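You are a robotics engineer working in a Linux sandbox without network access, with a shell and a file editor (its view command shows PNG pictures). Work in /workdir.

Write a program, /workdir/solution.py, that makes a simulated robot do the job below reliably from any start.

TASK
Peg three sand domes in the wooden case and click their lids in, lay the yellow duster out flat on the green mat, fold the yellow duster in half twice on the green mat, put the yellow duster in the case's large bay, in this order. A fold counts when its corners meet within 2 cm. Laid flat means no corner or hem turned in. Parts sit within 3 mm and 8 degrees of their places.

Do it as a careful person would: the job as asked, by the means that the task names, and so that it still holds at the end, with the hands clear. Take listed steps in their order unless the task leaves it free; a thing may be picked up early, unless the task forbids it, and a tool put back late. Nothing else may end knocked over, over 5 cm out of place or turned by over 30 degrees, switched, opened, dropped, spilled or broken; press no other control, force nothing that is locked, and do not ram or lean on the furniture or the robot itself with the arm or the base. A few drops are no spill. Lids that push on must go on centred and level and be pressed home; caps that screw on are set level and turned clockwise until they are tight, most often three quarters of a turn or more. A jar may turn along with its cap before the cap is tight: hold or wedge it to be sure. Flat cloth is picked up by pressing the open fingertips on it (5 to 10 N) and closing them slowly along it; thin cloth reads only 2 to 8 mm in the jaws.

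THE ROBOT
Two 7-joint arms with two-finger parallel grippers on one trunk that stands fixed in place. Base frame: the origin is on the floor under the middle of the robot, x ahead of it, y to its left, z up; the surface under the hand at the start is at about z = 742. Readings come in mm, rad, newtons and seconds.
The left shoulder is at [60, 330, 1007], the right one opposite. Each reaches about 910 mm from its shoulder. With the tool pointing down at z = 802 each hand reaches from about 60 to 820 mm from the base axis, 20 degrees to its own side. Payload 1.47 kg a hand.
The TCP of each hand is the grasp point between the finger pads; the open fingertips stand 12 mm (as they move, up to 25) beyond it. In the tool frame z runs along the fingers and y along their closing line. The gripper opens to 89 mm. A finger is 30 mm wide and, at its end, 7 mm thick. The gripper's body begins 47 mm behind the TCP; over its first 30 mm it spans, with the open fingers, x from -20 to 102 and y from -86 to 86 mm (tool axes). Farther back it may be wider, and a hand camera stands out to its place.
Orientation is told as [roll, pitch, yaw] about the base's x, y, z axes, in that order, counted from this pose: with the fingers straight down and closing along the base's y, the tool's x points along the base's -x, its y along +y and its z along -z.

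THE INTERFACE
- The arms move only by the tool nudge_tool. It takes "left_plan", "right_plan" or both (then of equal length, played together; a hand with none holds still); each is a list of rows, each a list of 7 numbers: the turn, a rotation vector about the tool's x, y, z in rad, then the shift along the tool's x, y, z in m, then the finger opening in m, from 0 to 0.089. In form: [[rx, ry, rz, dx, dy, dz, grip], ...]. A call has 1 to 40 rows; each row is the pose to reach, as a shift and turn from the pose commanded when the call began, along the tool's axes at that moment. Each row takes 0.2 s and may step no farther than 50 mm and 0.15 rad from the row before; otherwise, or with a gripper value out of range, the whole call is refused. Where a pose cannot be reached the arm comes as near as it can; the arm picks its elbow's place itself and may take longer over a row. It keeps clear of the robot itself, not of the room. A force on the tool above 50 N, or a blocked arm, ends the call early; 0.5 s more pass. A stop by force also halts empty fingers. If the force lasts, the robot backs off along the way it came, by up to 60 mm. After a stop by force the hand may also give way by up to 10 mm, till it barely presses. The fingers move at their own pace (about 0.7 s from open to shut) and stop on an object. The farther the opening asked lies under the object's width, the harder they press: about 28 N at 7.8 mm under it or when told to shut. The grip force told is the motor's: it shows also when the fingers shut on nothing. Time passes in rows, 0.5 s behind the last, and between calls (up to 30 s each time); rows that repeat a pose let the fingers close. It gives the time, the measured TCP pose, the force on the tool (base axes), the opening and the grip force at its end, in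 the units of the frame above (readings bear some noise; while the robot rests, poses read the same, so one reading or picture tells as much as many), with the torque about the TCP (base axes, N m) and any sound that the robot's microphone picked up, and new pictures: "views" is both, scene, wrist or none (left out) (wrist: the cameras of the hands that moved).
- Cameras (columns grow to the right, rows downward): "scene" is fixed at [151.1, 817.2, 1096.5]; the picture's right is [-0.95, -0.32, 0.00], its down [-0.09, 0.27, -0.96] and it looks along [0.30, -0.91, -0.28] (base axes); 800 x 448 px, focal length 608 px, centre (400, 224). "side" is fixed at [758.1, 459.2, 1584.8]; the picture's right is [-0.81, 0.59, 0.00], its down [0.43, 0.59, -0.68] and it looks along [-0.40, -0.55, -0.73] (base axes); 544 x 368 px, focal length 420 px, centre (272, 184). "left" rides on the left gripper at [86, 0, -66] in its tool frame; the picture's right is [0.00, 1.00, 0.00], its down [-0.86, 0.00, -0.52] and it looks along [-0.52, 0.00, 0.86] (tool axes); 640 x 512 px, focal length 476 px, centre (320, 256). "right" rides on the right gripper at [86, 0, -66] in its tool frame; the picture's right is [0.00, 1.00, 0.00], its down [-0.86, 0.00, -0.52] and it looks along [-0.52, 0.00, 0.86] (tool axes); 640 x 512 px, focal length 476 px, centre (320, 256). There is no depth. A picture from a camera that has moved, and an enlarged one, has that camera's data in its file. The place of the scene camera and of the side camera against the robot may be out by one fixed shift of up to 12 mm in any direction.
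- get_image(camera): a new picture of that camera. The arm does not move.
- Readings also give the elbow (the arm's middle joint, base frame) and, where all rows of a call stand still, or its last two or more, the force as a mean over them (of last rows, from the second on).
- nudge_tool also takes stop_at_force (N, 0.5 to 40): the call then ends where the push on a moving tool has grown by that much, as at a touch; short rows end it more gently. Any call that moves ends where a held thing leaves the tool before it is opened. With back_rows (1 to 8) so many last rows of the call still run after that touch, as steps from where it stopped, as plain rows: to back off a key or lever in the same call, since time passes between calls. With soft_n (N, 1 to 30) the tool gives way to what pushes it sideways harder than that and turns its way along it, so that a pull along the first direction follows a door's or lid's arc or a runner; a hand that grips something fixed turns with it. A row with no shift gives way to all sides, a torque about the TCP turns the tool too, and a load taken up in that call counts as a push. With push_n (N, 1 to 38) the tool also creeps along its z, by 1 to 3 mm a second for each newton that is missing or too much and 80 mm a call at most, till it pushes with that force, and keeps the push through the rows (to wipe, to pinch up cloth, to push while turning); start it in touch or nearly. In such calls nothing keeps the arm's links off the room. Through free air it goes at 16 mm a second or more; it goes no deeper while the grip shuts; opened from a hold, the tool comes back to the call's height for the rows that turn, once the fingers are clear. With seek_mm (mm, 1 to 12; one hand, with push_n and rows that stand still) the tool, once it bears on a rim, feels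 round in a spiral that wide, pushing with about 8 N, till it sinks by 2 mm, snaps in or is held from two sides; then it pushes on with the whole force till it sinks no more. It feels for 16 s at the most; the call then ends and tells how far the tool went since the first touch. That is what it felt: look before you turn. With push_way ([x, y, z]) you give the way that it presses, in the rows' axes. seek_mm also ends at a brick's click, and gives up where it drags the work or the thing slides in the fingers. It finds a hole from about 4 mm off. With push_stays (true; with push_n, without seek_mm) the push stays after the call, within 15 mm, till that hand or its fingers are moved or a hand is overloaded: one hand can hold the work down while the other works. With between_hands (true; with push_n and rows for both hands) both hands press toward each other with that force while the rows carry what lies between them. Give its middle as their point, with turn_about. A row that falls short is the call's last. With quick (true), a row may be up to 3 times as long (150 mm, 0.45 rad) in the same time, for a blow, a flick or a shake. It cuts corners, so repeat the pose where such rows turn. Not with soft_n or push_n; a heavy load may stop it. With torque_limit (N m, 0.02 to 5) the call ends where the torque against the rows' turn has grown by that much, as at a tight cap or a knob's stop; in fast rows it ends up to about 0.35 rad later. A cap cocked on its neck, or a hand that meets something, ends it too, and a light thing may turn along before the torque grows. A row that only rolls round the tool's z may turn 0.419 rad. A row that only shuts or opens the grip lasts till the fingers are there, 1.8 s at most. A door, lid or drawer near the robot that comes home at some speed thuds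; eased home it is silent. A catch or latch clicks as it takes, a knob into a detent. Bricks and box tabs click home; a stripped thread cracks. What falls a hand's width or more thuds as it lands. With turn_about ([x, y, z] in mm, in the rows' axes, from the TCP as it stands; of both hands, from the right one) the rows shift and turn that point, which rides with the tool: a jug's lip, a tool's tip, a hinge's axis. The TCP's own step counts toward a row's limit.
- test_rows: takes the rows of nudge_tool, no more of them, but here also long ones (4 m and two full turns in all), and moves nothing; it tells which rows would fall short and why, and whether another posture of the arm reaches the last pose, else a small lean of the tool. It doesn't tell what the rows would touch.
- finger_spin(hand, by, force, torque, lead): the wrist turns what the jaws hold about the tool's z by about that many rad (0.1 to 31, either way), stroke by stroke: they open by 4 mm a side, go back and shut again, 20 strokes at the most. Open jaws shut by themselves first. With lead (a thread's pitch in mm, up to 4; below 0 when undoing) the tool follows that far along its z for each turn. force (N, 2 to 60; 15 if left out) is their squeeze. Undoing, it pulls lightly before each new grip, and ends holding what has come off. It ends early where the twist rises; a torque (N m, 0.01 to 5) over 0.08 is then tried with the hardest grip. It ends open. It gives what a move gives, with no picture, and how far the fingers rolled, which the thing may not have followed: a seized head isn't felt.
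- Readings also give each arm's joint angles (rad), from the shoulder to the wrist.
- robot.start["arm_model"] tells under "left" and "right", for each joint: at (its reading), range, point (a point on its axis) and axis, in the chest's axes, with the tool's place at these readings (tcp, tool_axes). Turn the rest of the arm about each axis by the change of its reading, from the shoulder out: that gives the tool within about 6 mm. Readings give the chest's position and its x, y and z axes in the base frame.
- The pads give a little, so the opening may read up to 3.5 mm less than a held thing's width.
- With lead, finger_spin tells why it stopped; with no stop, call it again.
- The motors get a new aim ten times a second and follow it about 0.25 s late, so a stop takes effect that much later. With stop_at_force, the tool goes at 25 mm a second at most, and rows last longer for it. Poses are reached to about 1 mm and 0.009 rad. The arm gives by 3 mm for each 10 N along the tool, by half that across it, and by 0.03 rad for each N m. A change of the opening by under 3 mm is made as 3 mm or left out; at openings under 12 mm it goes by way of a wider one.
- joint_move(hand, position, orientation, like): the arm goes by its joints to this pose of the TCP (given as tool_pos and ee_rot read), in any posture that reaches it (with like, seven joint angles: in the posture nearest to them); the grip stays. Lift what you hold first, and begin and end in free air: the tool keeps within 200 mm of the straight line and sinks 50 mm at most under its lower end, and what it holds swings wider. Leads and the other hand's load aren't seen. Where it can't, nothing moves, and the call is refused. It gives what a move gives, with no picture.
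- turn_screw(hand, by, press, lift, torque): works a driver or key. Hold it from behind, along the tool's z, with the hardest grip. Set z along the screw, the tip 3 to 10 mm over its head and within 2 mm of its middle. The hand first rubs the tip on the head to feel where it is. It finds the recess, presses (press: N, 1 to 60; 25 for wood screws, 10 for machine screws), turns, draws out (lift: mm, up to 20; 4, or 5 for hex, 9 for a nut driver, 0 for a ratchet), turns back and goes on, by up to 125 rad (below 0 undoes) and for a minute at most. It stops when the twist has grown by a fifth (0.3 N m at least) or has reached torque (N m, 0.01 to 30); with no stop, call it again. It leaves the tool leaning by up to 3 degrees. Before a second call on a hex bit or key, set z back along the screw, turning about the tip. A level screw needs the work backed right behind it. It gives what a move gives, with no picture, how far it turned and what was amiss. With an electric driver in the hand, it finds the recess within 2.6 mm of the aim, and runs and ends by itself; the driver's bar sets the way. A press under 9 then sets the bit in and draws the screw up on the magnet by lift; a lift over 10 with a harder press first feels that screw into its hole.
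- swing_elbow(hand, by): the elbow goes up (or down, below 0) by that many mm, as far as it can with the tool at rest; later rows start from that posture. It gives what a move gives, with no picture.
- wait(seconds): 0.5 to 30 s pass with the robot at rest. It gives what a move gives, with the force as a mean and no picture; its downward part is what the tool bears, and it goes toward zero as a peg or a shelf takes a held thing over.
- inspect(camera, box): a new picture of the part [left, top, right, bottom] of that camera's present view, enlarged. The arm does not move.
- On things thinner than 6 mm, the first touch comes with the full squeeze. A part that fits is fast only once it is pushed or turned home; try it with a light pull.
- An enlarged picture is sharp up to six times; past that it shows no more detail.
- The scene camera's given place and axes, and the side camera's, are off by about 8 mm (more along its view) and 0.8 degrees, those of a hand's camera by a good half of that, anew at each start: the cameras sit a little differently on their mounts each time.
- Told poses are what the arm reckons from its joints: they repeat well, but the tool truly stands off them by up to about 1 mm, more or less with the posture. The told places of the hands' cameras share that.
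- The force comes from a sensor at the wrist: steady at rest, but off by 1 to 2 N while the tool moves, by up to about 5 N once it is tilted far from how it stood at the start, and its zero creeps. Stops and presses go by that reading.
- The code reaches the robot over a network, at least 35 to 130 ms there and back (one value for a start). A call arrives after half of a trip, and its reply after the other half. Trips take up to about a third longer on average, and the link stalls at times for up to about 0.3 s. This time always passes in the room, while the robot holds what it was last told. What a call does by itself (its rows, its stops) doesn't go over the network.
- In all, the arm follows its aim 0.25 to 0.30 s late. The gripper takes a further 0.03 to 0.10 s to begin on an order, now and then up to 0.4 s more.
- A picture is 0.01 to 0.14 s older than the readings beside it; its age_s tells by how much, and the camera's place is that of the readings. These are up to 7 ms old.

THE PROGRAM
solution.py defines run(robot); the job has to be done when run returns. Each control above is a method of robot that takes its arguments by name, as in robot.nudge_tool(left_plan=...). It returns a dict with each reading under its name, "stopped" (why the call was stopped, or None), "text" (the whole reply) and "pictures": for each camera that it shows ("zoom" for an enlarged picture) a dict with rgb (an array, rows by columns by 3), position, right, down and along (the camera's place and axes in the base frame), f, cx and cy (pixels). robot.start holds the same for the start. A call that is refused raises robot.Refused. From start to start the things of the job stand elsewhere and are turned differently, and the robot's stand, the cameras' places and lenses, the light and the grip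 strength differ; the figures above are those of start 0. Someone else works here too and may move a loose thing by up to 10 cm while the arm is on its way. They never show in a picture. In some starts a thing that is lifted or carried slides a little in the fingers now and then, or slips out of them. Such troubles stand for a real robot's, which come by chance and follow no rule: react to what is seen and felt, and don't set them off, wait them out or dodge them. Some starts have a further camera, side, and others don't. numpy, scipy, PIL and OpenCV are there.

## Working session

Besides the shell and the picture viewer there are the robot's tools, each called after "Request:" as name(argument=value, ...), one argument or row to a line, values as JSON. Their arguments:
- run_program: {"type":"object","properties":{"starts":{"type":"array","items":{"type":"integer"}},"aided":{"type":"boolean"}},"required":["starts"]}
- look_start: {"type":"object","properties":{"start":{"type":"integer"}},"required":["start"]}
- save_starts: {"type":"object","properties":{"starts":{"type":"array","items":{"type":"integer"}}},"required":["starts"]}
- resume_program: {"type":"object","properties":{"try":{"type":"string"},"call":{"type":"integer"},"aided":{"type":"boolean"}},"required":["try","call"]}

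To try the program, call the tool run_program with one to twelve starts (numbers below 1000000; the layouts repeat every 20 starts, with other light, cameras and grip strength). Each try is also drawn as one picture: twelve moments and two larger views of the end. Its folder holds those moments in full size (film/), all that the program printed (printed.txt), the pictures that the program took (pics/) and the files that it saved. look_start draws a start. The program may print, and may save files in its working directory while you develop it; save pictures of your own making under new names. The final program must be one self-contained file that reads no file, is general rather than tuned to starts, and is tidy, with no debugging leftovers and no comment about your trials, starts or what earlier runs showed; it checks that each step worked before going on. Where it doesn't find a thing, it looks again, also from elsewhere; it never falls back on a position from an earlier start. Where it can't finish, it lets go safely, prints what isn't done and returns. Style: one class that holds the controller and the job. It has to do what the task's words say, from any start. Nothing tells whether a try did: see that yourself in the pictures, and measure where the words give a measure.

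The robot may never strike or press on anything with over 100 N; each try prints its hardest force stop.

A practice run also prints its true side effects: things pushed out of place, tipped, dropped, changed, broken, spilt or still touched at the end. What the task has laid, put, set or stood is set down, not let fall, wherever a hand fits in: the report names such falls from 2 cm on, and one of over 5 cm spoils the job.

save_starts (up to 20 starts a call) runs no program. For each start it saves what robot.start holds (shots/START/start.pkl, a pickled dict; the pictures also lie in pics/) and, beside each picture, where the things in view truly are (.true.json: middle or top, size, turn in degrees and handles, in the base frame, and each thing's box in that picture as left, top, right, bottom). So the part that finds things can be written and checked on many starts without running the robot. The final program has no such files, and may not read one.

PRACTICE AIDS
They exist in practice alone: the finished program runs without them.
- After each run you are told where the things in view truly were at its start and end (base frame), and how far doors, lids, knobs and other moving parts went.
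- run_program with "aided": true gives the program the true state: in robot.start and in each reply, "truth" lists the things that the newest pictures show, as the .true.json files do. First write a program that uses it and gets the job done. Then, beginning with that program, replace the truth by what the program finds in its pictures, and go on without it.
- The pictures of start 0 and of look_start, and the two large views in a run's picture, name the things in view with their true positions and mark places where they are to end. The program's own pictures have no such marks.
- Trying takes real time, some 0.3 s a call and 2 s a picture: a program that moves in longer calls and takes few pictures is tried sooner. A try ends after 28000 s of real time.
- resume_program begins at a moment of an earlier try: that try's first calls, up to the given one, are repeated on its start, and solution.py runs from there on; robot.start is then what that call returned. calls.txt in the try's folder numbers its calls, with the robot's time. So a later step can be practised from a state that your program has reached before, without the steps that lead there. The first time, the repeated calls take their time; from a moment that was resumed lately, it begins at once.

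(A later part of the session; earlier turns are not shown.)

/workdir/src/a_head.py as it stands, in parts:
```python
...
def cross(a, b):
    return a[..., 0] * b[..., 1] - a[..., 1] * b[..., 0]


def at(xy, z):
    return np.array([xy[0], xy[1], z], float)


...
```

View /workdir/tmp/m.png

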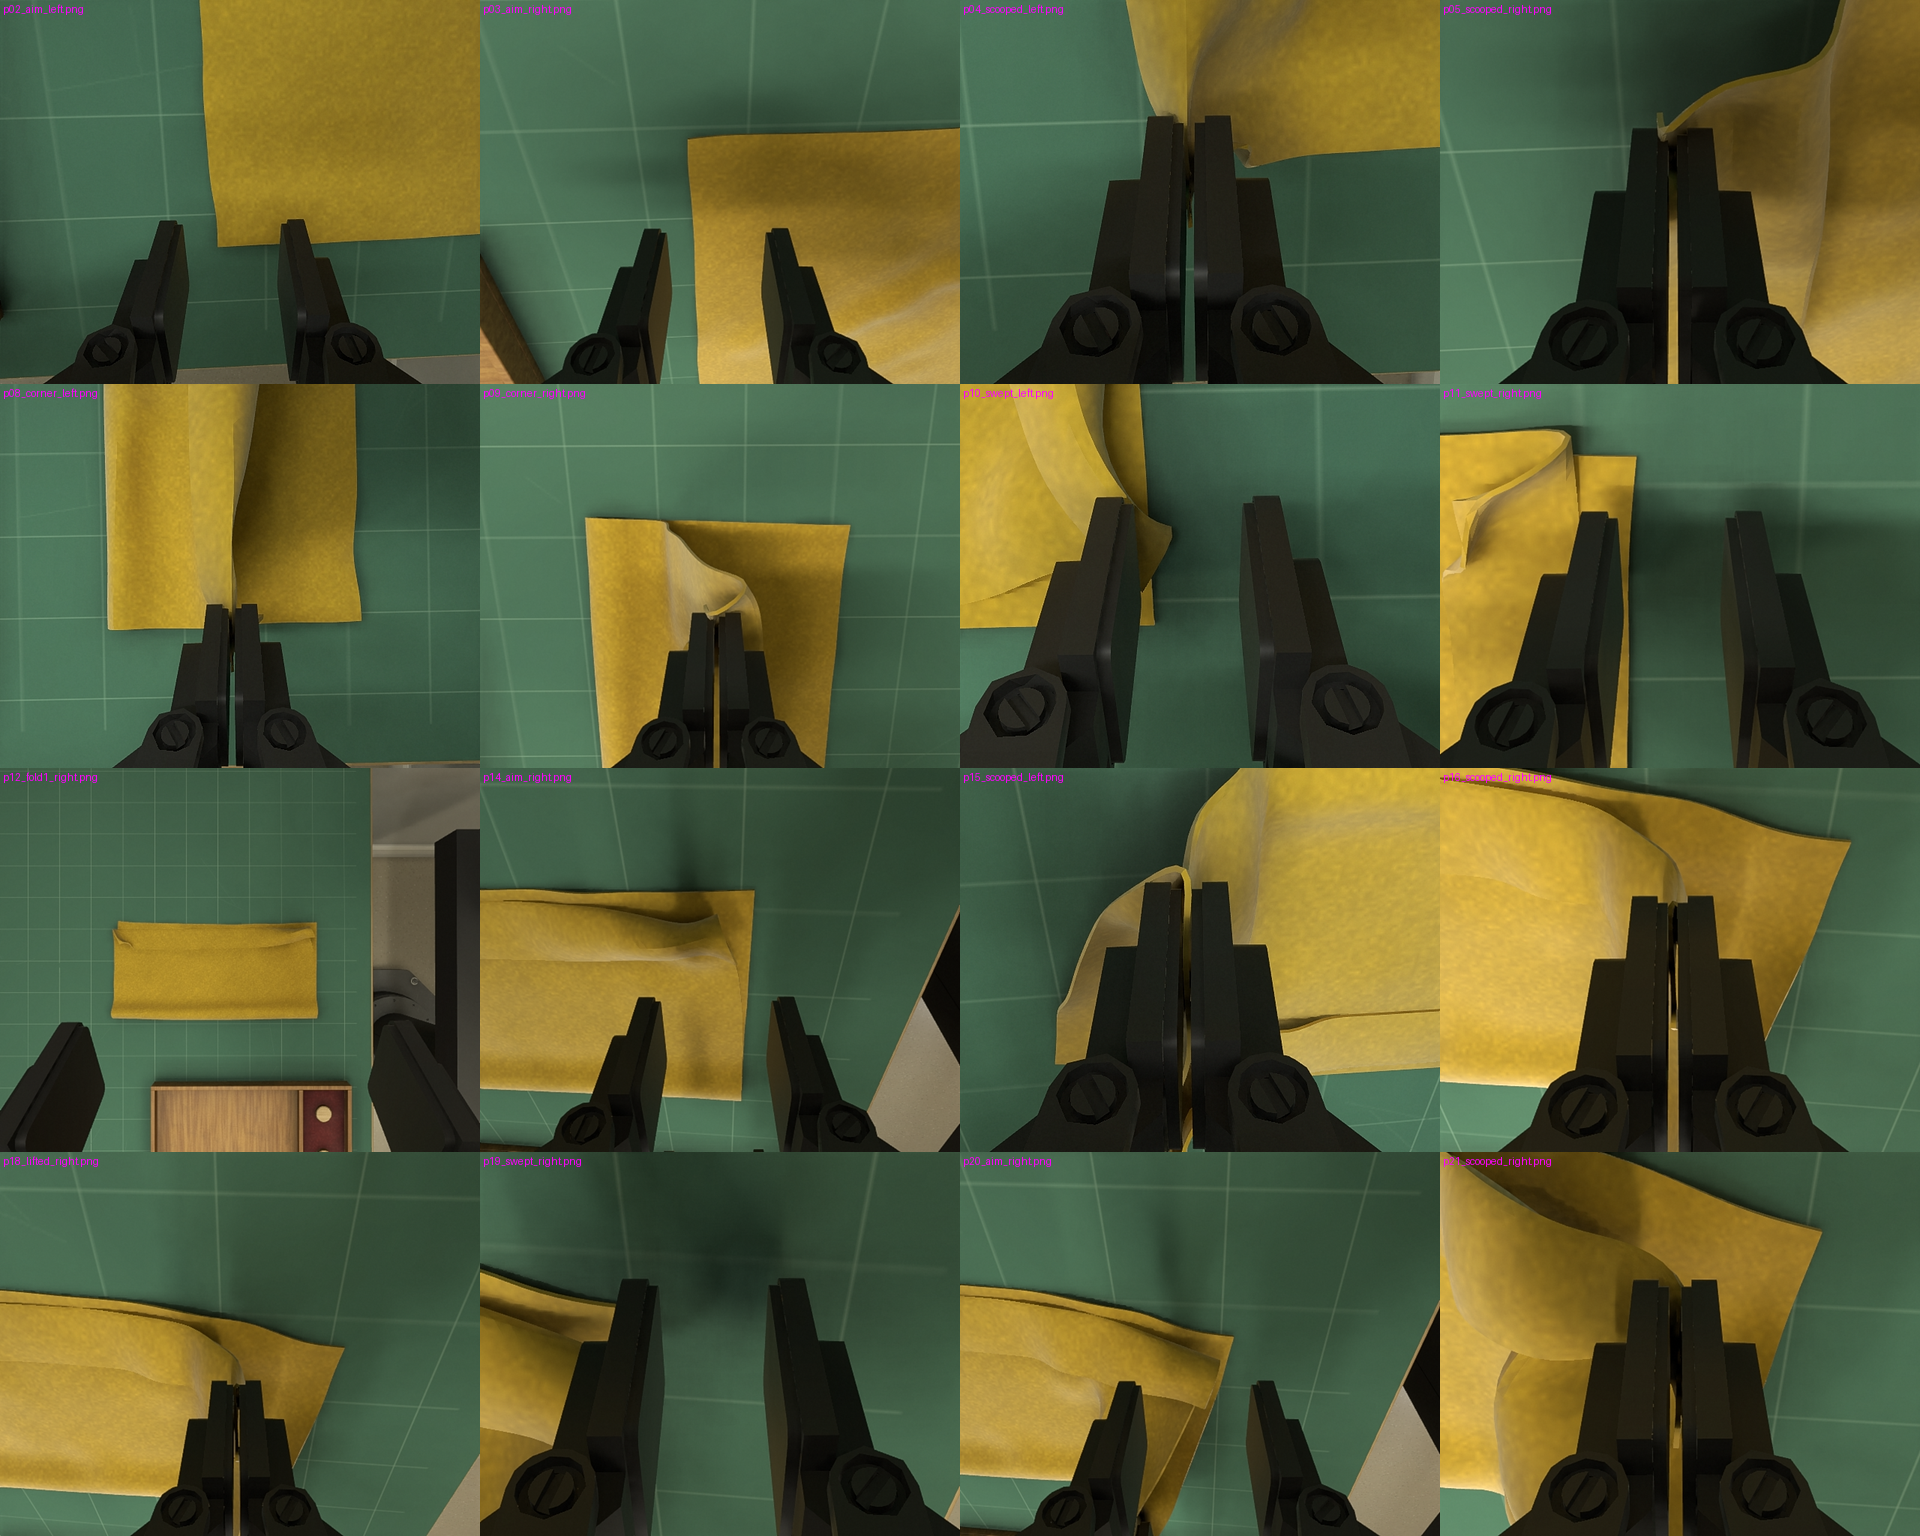

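```bash
cd /workdir && cat > tmp/tq.py <<'E'
import json,sys,numpy as np
from scipy.spatial.transform import Rotation as R
for run in sys.argv[1:]:
    rows=[json.loads(l) for l in open(f'runs/{run}/track.txt')]
    print(run)
    base={}
    for r in rows:
        out=[]
        for h in ('left','right'):
            F=np.array(r[h+'_wrist_force']);T=np.array(r[h+'_wrist_torque']);p=np.array(r[h+'_tool_pos'])
            A=R.from_euler('xyz',r[h+'_ee_rot']).as_matrix()@np.diag([-1,1,-1.])
            if p[2]<780:
                if r[h+'_width']>25 and abs(F[2])<1.5: base[h]=(F,T)
                F0,T0=base.get(h,(0,0)); f=F-F0; t=(T-T0)*1000-np.cross(A[:,2]*24,f)
                c=np.array([-t[1],t[0]])/max(f[2],1)
                out.append('%s %s w%.1f f%s at(%5.1f,%5.1f)'%(h[0],p.round(1),r[h+'_width'],f.round(1),*c))
        if out: print('%.1f'%r['t'],' | '.join(out))
E
python3 tmp/tq.py 025_start33 024_start33 022_start33 | cut -c1-190
```

```text
025_start33
134.8 l [ 387.2 -187.5  774.8] w31.5 f[0. 0. 0.] at( -0.0,  0.0) | r [ 668.2 -186.1  772.2] w32.5 f[0. 0. 0.] at( -0.0,  0.0)
136.3 l [ 388.6 -188.2  770.6] w32.9 f[-1.9  3.4  8.2] at(-11.5, 18.1) | r [ 668.  -185.5  768.1] w32.9 f[-4.  -0.8  7.5] at( 19.2, 20.8)
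137.5 l [ 390.2 -198.   771.5] w14.0 f[0.3 1.9 7.4] at( -8.0,-10.3) | r [ 668.6 -193.9  768.7] w11.9 f[-0.4  1.6  7.5] at( 13.0,  1.0)
143.9 l [ 390.5 -203.9  773.9] w8.4 f[0.4 1.5 6.7] at( -5.6, -2.8) | r [ 667.9 -201.3  768.6] w1.8 f[-1.4  0.1  4.5] at( 17.6,  0.5)
145.3 l [ 389.6 -202.8  773.6] w2.1 f[-0.1 -0.2  0.7] at( 37.4,-14.8) | r [ 668.  -201.4  768.6] w1.8 f[-1.1  0.1  4.6] at( 15.6, -1.6)
156.0 l [ 393.  -289.6  778.7] w2.1 f[-0.2  0.   0.9] at( -7.2,-20.0) | r [ 670.4 -290.2  777.2] w1.8 f[ 0.1 -0.2 -0.2] at(-80.9, 24.6)
157.4 l [ 392.9 -300.4  778.3] w21.7 f[-0.3 -0.1  0.7] at(-42.7,  2.1) | r [ 669.7 -300.9  777.6] w21.7 f[ 0.2 -0.6 -0.2] at(-63.2, 93.8)
158.7 l [ 392.8 -324.6  778.9] w21.7 f[-0.3  0.1  0.6] at(-31.4,-32.1) | r [ 669.4 -324.3  777.5] w21.7 f[ 0.3 -0.3 -0.1] at(-76.2, 46.9)
172.3 l [ 397.2 -183.6  772.4] w36.0 f[0. 0. 0.] at( -0.0,  0.0) | r [ 395.9 -296.5  772.1] w36.0 f[0. 0. 0.] at( -0.0,  0.0)
173.8 l [ 398.6 -183.9  768.6] w36.8 f[-1.5  3.3  8.1] at(-25.8, 19.8) | r [ 396.3 -296.5  769.2] w36.8 f[-2.6 -1.5  7.8] at(-22.1,-22.1)
175.2 l [ 410.2 -185.1  769.1] w11.9 f[-1.6  0.   5.6] at(  4.8, 10.1) | r [ 408.3 -295.7  769.6] w12.2 f[-2.6 -0.1  8.9] at(  0.5, -7.7)
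181.5 l [ 414.9 -183.8  769.5] w8.4 f[-1.  -0.4  3.3] at( -0.9, 19.3) | r [ 413.6 -295.6  771.3] w7.7 f[-0.9  0.1  2.9] at(  5.3,-23.9)
187.7 l [ 414.8 -184.   770.4] w7.7 f[-0.2 -0.5  0.5] at( 43.8, 22.5) | r [ 412.7 -295.5  773.7] w2.1 f[0.5 0.6 0.7] at( -3.3,-45.9)
189.2 l [ 415.1 -183.6  773.7] w2.1 f[-0.1 -0.6  0.3] at( 21.8, 14.7) | r [ 412.7 -295.4  773.7] w2.1 f[0.6 0.7 0.8] at(-25.9,-58.5)
195.3 r [ 396.4 -296.8  778.4] w22.0 f[ 0.   0.1 -0.3] at(  0.6,-21.6)
196.8 r [ 369.  -297.   778.5] w22.0 f[ 0.3  0.  -0.5] at(-56.1,  1.3)
201.0 r [ 395.  -275.6  771.8] w38.8 f[0. 0. 0.] at( -0.0,  0.0)
203.0 r [ 395.8 -275.6  769.1] w38.1 f[-3.   0.3  8.1] at(-15.1,-16.7)
204.4 r [ 410.  -275.1  770.2] w13.6 f[-2.   0.3  7. ] at(  4.8, -6.2)
210.6 r [ 415.3 -274.8  772.1] w2.4 f[0.3 0.4 2.9] at( 12.8,-16.0)
221.8 r [ 394.8 -276.   771.5] w38.5 f[0. 0. 0.] at( -0.0,  0.0)
223.2 r [ 395.4 -274.6  769.3] w38.8 f[-1.4 -1.   7.5] at(-26.7,-11.1)
224.7 r [ 409.6 -274.5  770. ] w12.9 f[-2.2 -0.7  8.3] at(  1.9,-10.0)
231.0 r [ 413.3 -274.7  771.1] w2.4 f[0.2 0.3 1. ] at( -6.7, 10.5)
024_start33
160.2 r [ 639.9 -489.7  771.3] w34.3 f[0. 0. 0.] at( -0.0,  0.0)
161.7 r [ 641.6 -489.8  767.6] w35.3 f[-1.5  1.5  8.6] at(  8.3, -0.6)
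163.0 r [ 637.6 -490.   768.4] w23.4 f[1.6 0.4 7.4] at( -6.1, -4.0)
164.4 r [ 631.5 -490.5  768.8] w11.2 f[1.3 0.4 7.7] at( -2.3,  8.0)
170.5 r [ 628.6 -489.6  769.1] w3.1 f[0.6 0.  2.8] at(  0.4,  0.1)
177.4 r [ 642.7 -419.8  773.2] w33.9 f[0. 0. 0.] at( -0.0,  0.0)
178.9 r [ 644.1 -420.3  768.9] w34.6 f[ 1.2 -0.2  5.6] at( 23.4,  8.0)
180.3 r [ 639.  -420.5  768. ] w24.1 f[1.3 0.  6.3] at( 14.4,  6.3)
181.8 r [ 634.1 -420.2  769.3] w11.5 f[1.6 0.  8.4] at( 14.5,  6.1)
183.3 r [ 633.  -419.7  769.5] w2.4 f[1.1 0.6 7.3] at( -8.2,  3.5)
190.0 r [ 636.1 -349.9  771.2] w43.8 f[0. 0. 0.] at( -0.0,  0.0)
191.4 r [ 637.5 -350.2  766.9] w44.8 f[ 1.2 -0.1  6.3] at( 30.9,  3.6)
193.3 r [ 628.9 -350.1  767.4] w26.9 f[-1.4 -0.2 10.6] at( -0.1, -0.5)
194.7 r [ 622.6 -350.1  768.5] w11.2 f[ 1.8 -0.4  8.4] at( 18.3, 14.2)
200.8 r [ 621.2 -349.7  768.1] w3.5 f[1.1 0.1 5.1] at(  8.9, -0.3)
207.6 r [ 641.  -280.7  772.6] w33.9 f[0. 0. 0.] at( -0.0,  0.0)
209.0 r [ 645.2 -280.6  767.2] w35.7 f[ 2.4 -0.5 12. ] at( -2.4, -8.2)
210.9 r [ 641.  -280.1  768.6] w23.1 f[ 3.3 -0.5 15.3] at(  8.5, -4.4)
212.2 r [ 636.3 -280.3  769.9] w12.2 f[ 4.3 -0.1 16.7] at( 10.7, -6.5)
218.3 r [ 634.8 -280.1  769.4] w3.5 f[ 3.6 -0.3 13.1] at(  0.9, -1.0)
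225.0 r [ 640.5 -209.3  772.8] w33.6 f[0. 0. 0.] at( -0.0,  0.0)
226.4 r [ 643.3 -209.5  769.9] w34.3 f[ 1.5 -0.3  6.7] at( 10.3, -0.5)
227.7 r [ 648.2 -209.6  769.2] w21.7 f[ 0.4 -0.5  6.8] at( 10.9,  9.0)
229.2 r [ 652.1 -209.   768.6] w12.9 f[-2.1 -0.5  8. ] at( -7.6,  7.7)
235.3 r [ 653.1 -209.   769.1] w1.0 f[ 0.  -0.3  6. ] at( -1.0,  4.5)
022_start33
130.0 l [ 385.  -193.5  771.5] w30.1 f[0. 0. 0.] at( -0.0,  0.0) | r [ 385.7 -487.2  771.6] w30.4 f[0. 0. 0.] at( -0.0,  0.0)
131.4 l [ 385.8 -194.2  767.7] w30.1 f[-1.8  2.6  8.6] at(  0.5,  2.1) | r [ 387.  -488.4  767.7] w30.8 f[-1.7  0.8  9.5] at(-12.5,  5.3)
133.2 l [ 395.3 -195.2  767.6] w11.9 f[-0.5  0.3  7.3] at(  7.4,  7.4) | r [ 396.6 -488.4  767.8] w12.2 f[-0.5 -0.8  7.6] at( -4.8,  3.9)
135.0 l [ 394.3 -193.5  768. ] w2.1 f[0.1 0.1 2.2] at( 20.6,-14.7) | r [ 395.  -487.9  769. ] w2.1 f[0.1 0.1 0.2] at(-12.6,-22.4)
146.0 l [ 624.  -189.2  779.1] w2.1 f[-1.  -0.3  0.8] at(119.1, 81.5) | r [ 627.9 -490.2  776.3] w2.1 f[-0.1  0.1  0.4] at( 22.4,-12.4)
148.6 l [ 640.7 -189.3  779.3] w33.9 f[0. 0. 0.] at( -0.0,  0.0) | r [ 645.  -490.7  775.7] w33.9 f[0. 0. 0.] at( -0.0,  0.0)
151.0 l [ 664.3 -188.9  779.7] w33.9 f[0. 0. 0.] at( -0.0,  0.0) | r [ 674.8 -489.6  775.9] w33.9 f[0. 0. 0.] at( -0.0,  0.0)
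```

```bash
cd /workdir && cat tools/mock.py; grep -h "^ *[0-9.]* \(ROUND\|DO\|LAYOUT\|FLAT\|NOT\|MISS\|TROUBLE\)" runs/021_start33/log.txt runs/021_start23/log.txt | cut -c1-220
```

```text
import sys,pickle,copy,time; sys.path[:0]=['/workdir','/workdir/tools']
from solution import *; from kin import Kin
class Mock:
    class Refused(Exception): pass
    def __init__(s,k):
        s.start=pickle.load(open(f'/workdir/shots/{k}/start.pkl','rb')); s.start['truth']=json.load(open(f'/workdir/shots/{k}/pics/000_scene.true.json'))['things']
        s.r=copy.copy(s.start); s.job=None; s.worst=0; s.gap=1e9
        s.P={h:np.array(s.r[h+'_tool_pos']) for h in HANDS}; s.R={h:Rotation.from_euler('xyz',s.r[h+'_ee_rot']).as_matrix()@DOWN for h in HANDS}
        s.K={h:Kin(s.start,h) for h in HANDS}; s.q={h:np.array(s.r[h+'_joint angles']) for h in HANDS}; s.marg=1e9
    def out(s):
        s.r=copy.copy(s.r)
        for h in HANDS:
            s.r[h+'_tool_pos']=s.P[h].round(1).tolist(); s.r[h+'_ee_rot']=Rotation.from_matrix(s.R[h]@DOWN).as_euler('xyz').tolist()
            s.r[h+'_joint angles']=s.q[h]; s.r[h+'_elbow']=s.K[h].fk(s.q[h])[2][3]
        s.r['text']=''; return s.r
    def nudge_tool(s,left_plan=None,right_plan=None,**kw):
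        tr={}
        for h,pl in zip(HANDS,(left_plan,right_plan)):
            if pl is None: continue
            pl=np.array(pl); assert 1<=len(pl)<=40
            k=3 if kw.get('quick') else 1
            assert norm(np.diff(np.r_[[[0,0,0]],pl[:,3:6]],axis=0)).max()<=0.05*k
            Rs=Rotation.from_rotvec(np.r_[[[0,0,0]],pl[:,:3]]); assert (Rs[:-1].inv()*Rs[1:]).magnitude().max()<=0.15*k
            assert 0<=pl[:,6].min() and pl[:,6].max()<=0.089
            Ps=s.P[h]+pl[:,3:6]@s.R[h].T*1000; Ms=s.R[h]@Rs[1:].as_matrix()
            y=s.job.attitude[h][0]; os=[]
            for M in Ms: os.append(attitude_of(M,y)); y=os[-1][0]
            m=s.job.misfit(h,Ps,np.array(os))
            if m.max()>12:
                i=m.argmax(); a=s.job.arm(h,Ps[i:i+1],np.array(os[i:i+1])); print('   MISFIT',h,round(m.max()),Ps[i].round(),os[i].round(2),'span',a.span.round(),'bend',a.bend.round(2),'roll',a.roll.round(2),'wall',s.job.wall_shortfall(h,a).round(),kw)
            w=(1e9,); lim=(1e9,)
            for P,M,o in zip(Ps,Ms,os):
                s.q[h]=s.K[h].ik(s.q[h],P,M,n=3); J=s.K[h].fk(s.q[h])[2]
                w=min(w,(J[3,1]-s.job.wall,P.round().tolist(),o.round(1).tolist(),s.q[h].round(2).tolist()))
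                lim=min(lim,(min((s.q[h]-s.K[h].rng[:,0]).min(),(s.K[h].rng[:,1]-s.q[h]).min()),P.round().tolist(),s.q[h].round(2).tolist()))
            if h=='right':
                s.marg=min(s.marg,w[0])
                if w[0]<146: print('   WALL',round(w[0]),*w[1:])
            if lim[0]<0.03: print('   LIMIT',h,*lim[1:])
            tr[h]=[SimpleNamespace(place=p,attitude=o) for p,o in zip(Ps,os)]
            s.P[h],s.R[h]=Ps[-1],Ms[-1]; g=pl[-1,6]*1000
            s.r[h+'_width']=max(g,4); s.r[h+'_finger_force']=20 if g<1.6 else 0
        n=len(next(iter(tr.values())))
        for h in HANDS: tr.setdefault(h,[SimpleNamespace(place=s.P[h],attitude=s.job.attitude[h])]*n)
        g=[s.job.arms_gap(a,b) for a,b in zip(tr['left'],tr['right'])]
        if min(g)<-5: i=int(np.argmin(g)); print('   GAP',round(min(g)),tr['left'][i].place.round(),tr['right'][i].place.round(),kw)
        s.r['t']+=0.2*n+0.5
        return s.out()
    def joint_move(s,hand,position,orientation,like):
        s.P[hand]=np.array(position); s.R[hand]=Rotation.from_euler('xyz',orientation).as_matrix()@DOWN; s.q[hand]=s.K[hand].near(np.array(like),s.P[hand],s.R[hand]); return s.out()
    def get_image(s,camera):
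        if camera=='scene': return s.start
        R=s.R[camera]; p=dict(position=s.P[camera]+R@CAMERA,right=R[:,1],down=R@[-.856,0,-.517],along=R@[-.517,0,.856],f=476,cx=320,cy=256)
        im=np.full((512,640,3),(70,110,90),np.uint8); poly=s.polys.pop(0) if len(s.polys)>1 else s.polys[0]
        cv2.fillPoly(im,[(project(p,np.c_[poly,np.full(len(poly),744)])*8).astype(np.int32)],(200,160,45),cv2.LINE_AA,3); p['rgb']=im
        return {'pictures':{camera:p}}
def rect(c,a,l,w): return np.array([c+heading(a)*i*l/2+perp(heading(a))*k*w/2 for i,k in((1,1),(-1,1),(-1,-1),(1,-1))])
if __name__=='__main__':
  import os; os.chdir('/workdir/tmp')
  for k in map(int,sys.argv[1:]):
    m=Mock(k); j=Job(m); m.job=j; j.say=lambda *a:None; j.keep=lambda *a:None; j.cloth_truth=lambda:None
    c=j.thing('wooden case')['centre']; j.mock=1; x0=max(c[0]-166,330+0.5*max(0,c[1]-70)); yl=c[1]-170; d=np.array(j.thing('yellow duster')['centre'][:2]); o=np.array([x0,yl])
    dr=-perp(heading(2.45))
    m.polys=[d+np.array([[-130,0],[-30,-60],[90,-50],[130,10],[0,60]]), o+np.array([[80,-70],[40,-180],[290,-390],[150,-100]]),
      o+np.array([[5,10],[5,-400],[100,-380],[270,-170]]), o+np.array([[280,-20],[250,0],[10,0],[10,-325],[250,-325],[320,-250]]),
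      *[o+np.array([[310,0],[15,0],[0,-15],[0,-325],[310,-325]])+[x,0] for x in (0,75,0)], o+np.array([[280,-20],[250,0],[10,0],[10,-325],[250,-325],[320,-250]]), rect(o+[160,-165],0,316,334),
      rect(o+[130,-130],2.8,320,160), rect(o+[60,-75]+heading(-.25)*75,-.25,160,160)]
    print('=====',k,c); j.case=np.r_[c[:2],0.]; j.mat=j.case[:2]-[191,660]; j.wall=j.mat[1]-30; j.near_x=x0; j.left_y=yl; j.zoom=lambda *a:None; j.gaps=lambda *a:None; j.picture0=j.picture; j.picture=lambda h,*a:None if a and a[0]=='hang' else j.picture0(h,*a); j.mode=dict(force=8,force2=8,tuck=5,ridge=os.environ.get('R','across'),opening=40,least2=1.8,open2=40,parts=12, film=False, rounds=11, b1=4, b2=3, inset=24, stow=40, out=4, cant=0.08, anchored=True); j.posture('left',*j.rest_pose('left')[:2]); j.posture('right',*j.rest_pose('right')[:2]); t=time.time(); j.cloth_test(); print('cpu',time.time()-t,'margin',m.marg)
   0.0 LAYOUT 13 {'parts': 12, 'film': False, 'rounds': 12, 'b1': 4, 'b2': 3, 'inset': 24, 'stow': 30, 'out': 4, 'cant': 0.08, 'anchored': True, 'force': 8, 'force2': 14, 'tuck': 5, 'ridge': 'along', 'opening': 40, 'leas
  38.0 ROUND after 260 area 28929 ('sides', [194.0, 239.0, 135.0, 204.0], 'wavy', 23, 'blunt', [4.0, 26.0, 2.0, 31.0], 'skew', 151)
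  38.0 DO one
  54.7 MISS ['right']
  78.7 ROUND after inf area 30104 None
  78.7 DO ends
 111.0 ROUND after 16 area 98877 ('sides', [304.0, 337.0, 317.0, 305.0], 'wavy', 14, 'blunt', [11.0, 7.0, 4.0, 5.0], 'skew', 20)
 121.3 DO pull
 124.1 ROUND after 3 area 103638 ('sides', [331.0, 312.0, 333.0, 313.0], 'wavy', 3, 'blunt', [5.0, 1.0, 2.0, 2.0], 'skew', 8)
 124.1 FLAT
 206.5 MISS ['right']
 217.2 MISS ['right']
   0.0 LAYOUT 3 {'parts': 12, 'film': False, 'rounds': 12, 'b1': 4, 'b2': 3, 'inset': 24, 'stow': 30, 'out': 4, 'cant': 0.08, 'anchored': False, 'force': 8, 'force2': 14, 'tuck': 5, 'ridge': 'across', 'opening': 40, 'lea
  39.9 ROUND after 318 area 22629 ('sides', [237.0, 110.0, 175.0, 135.0], 'wavy', 41, 'blunt', [4.0, 18.0, 25.0, 7.0], 'skew', 32)
  39.9 DO one
  65.3 ROUND after inf area 30829 None
  65.3 DO ends
  96.2 ROUND after inf area 61225 None
  96.2 DO hem+1
 124.8 ROUND after 4 area 102728 ('sides', [330.0, 307.0, 336.0, 312.0], 'wavy', 3, 'blunt', [3.0, 2.0, 3.0, 3.0], 'skew', 22)
 124.8 FLAT
 196.8 MISS ['left', 'right']
 209.6 MISS ['left', 'right']
 222.4 MISS ['left']
```

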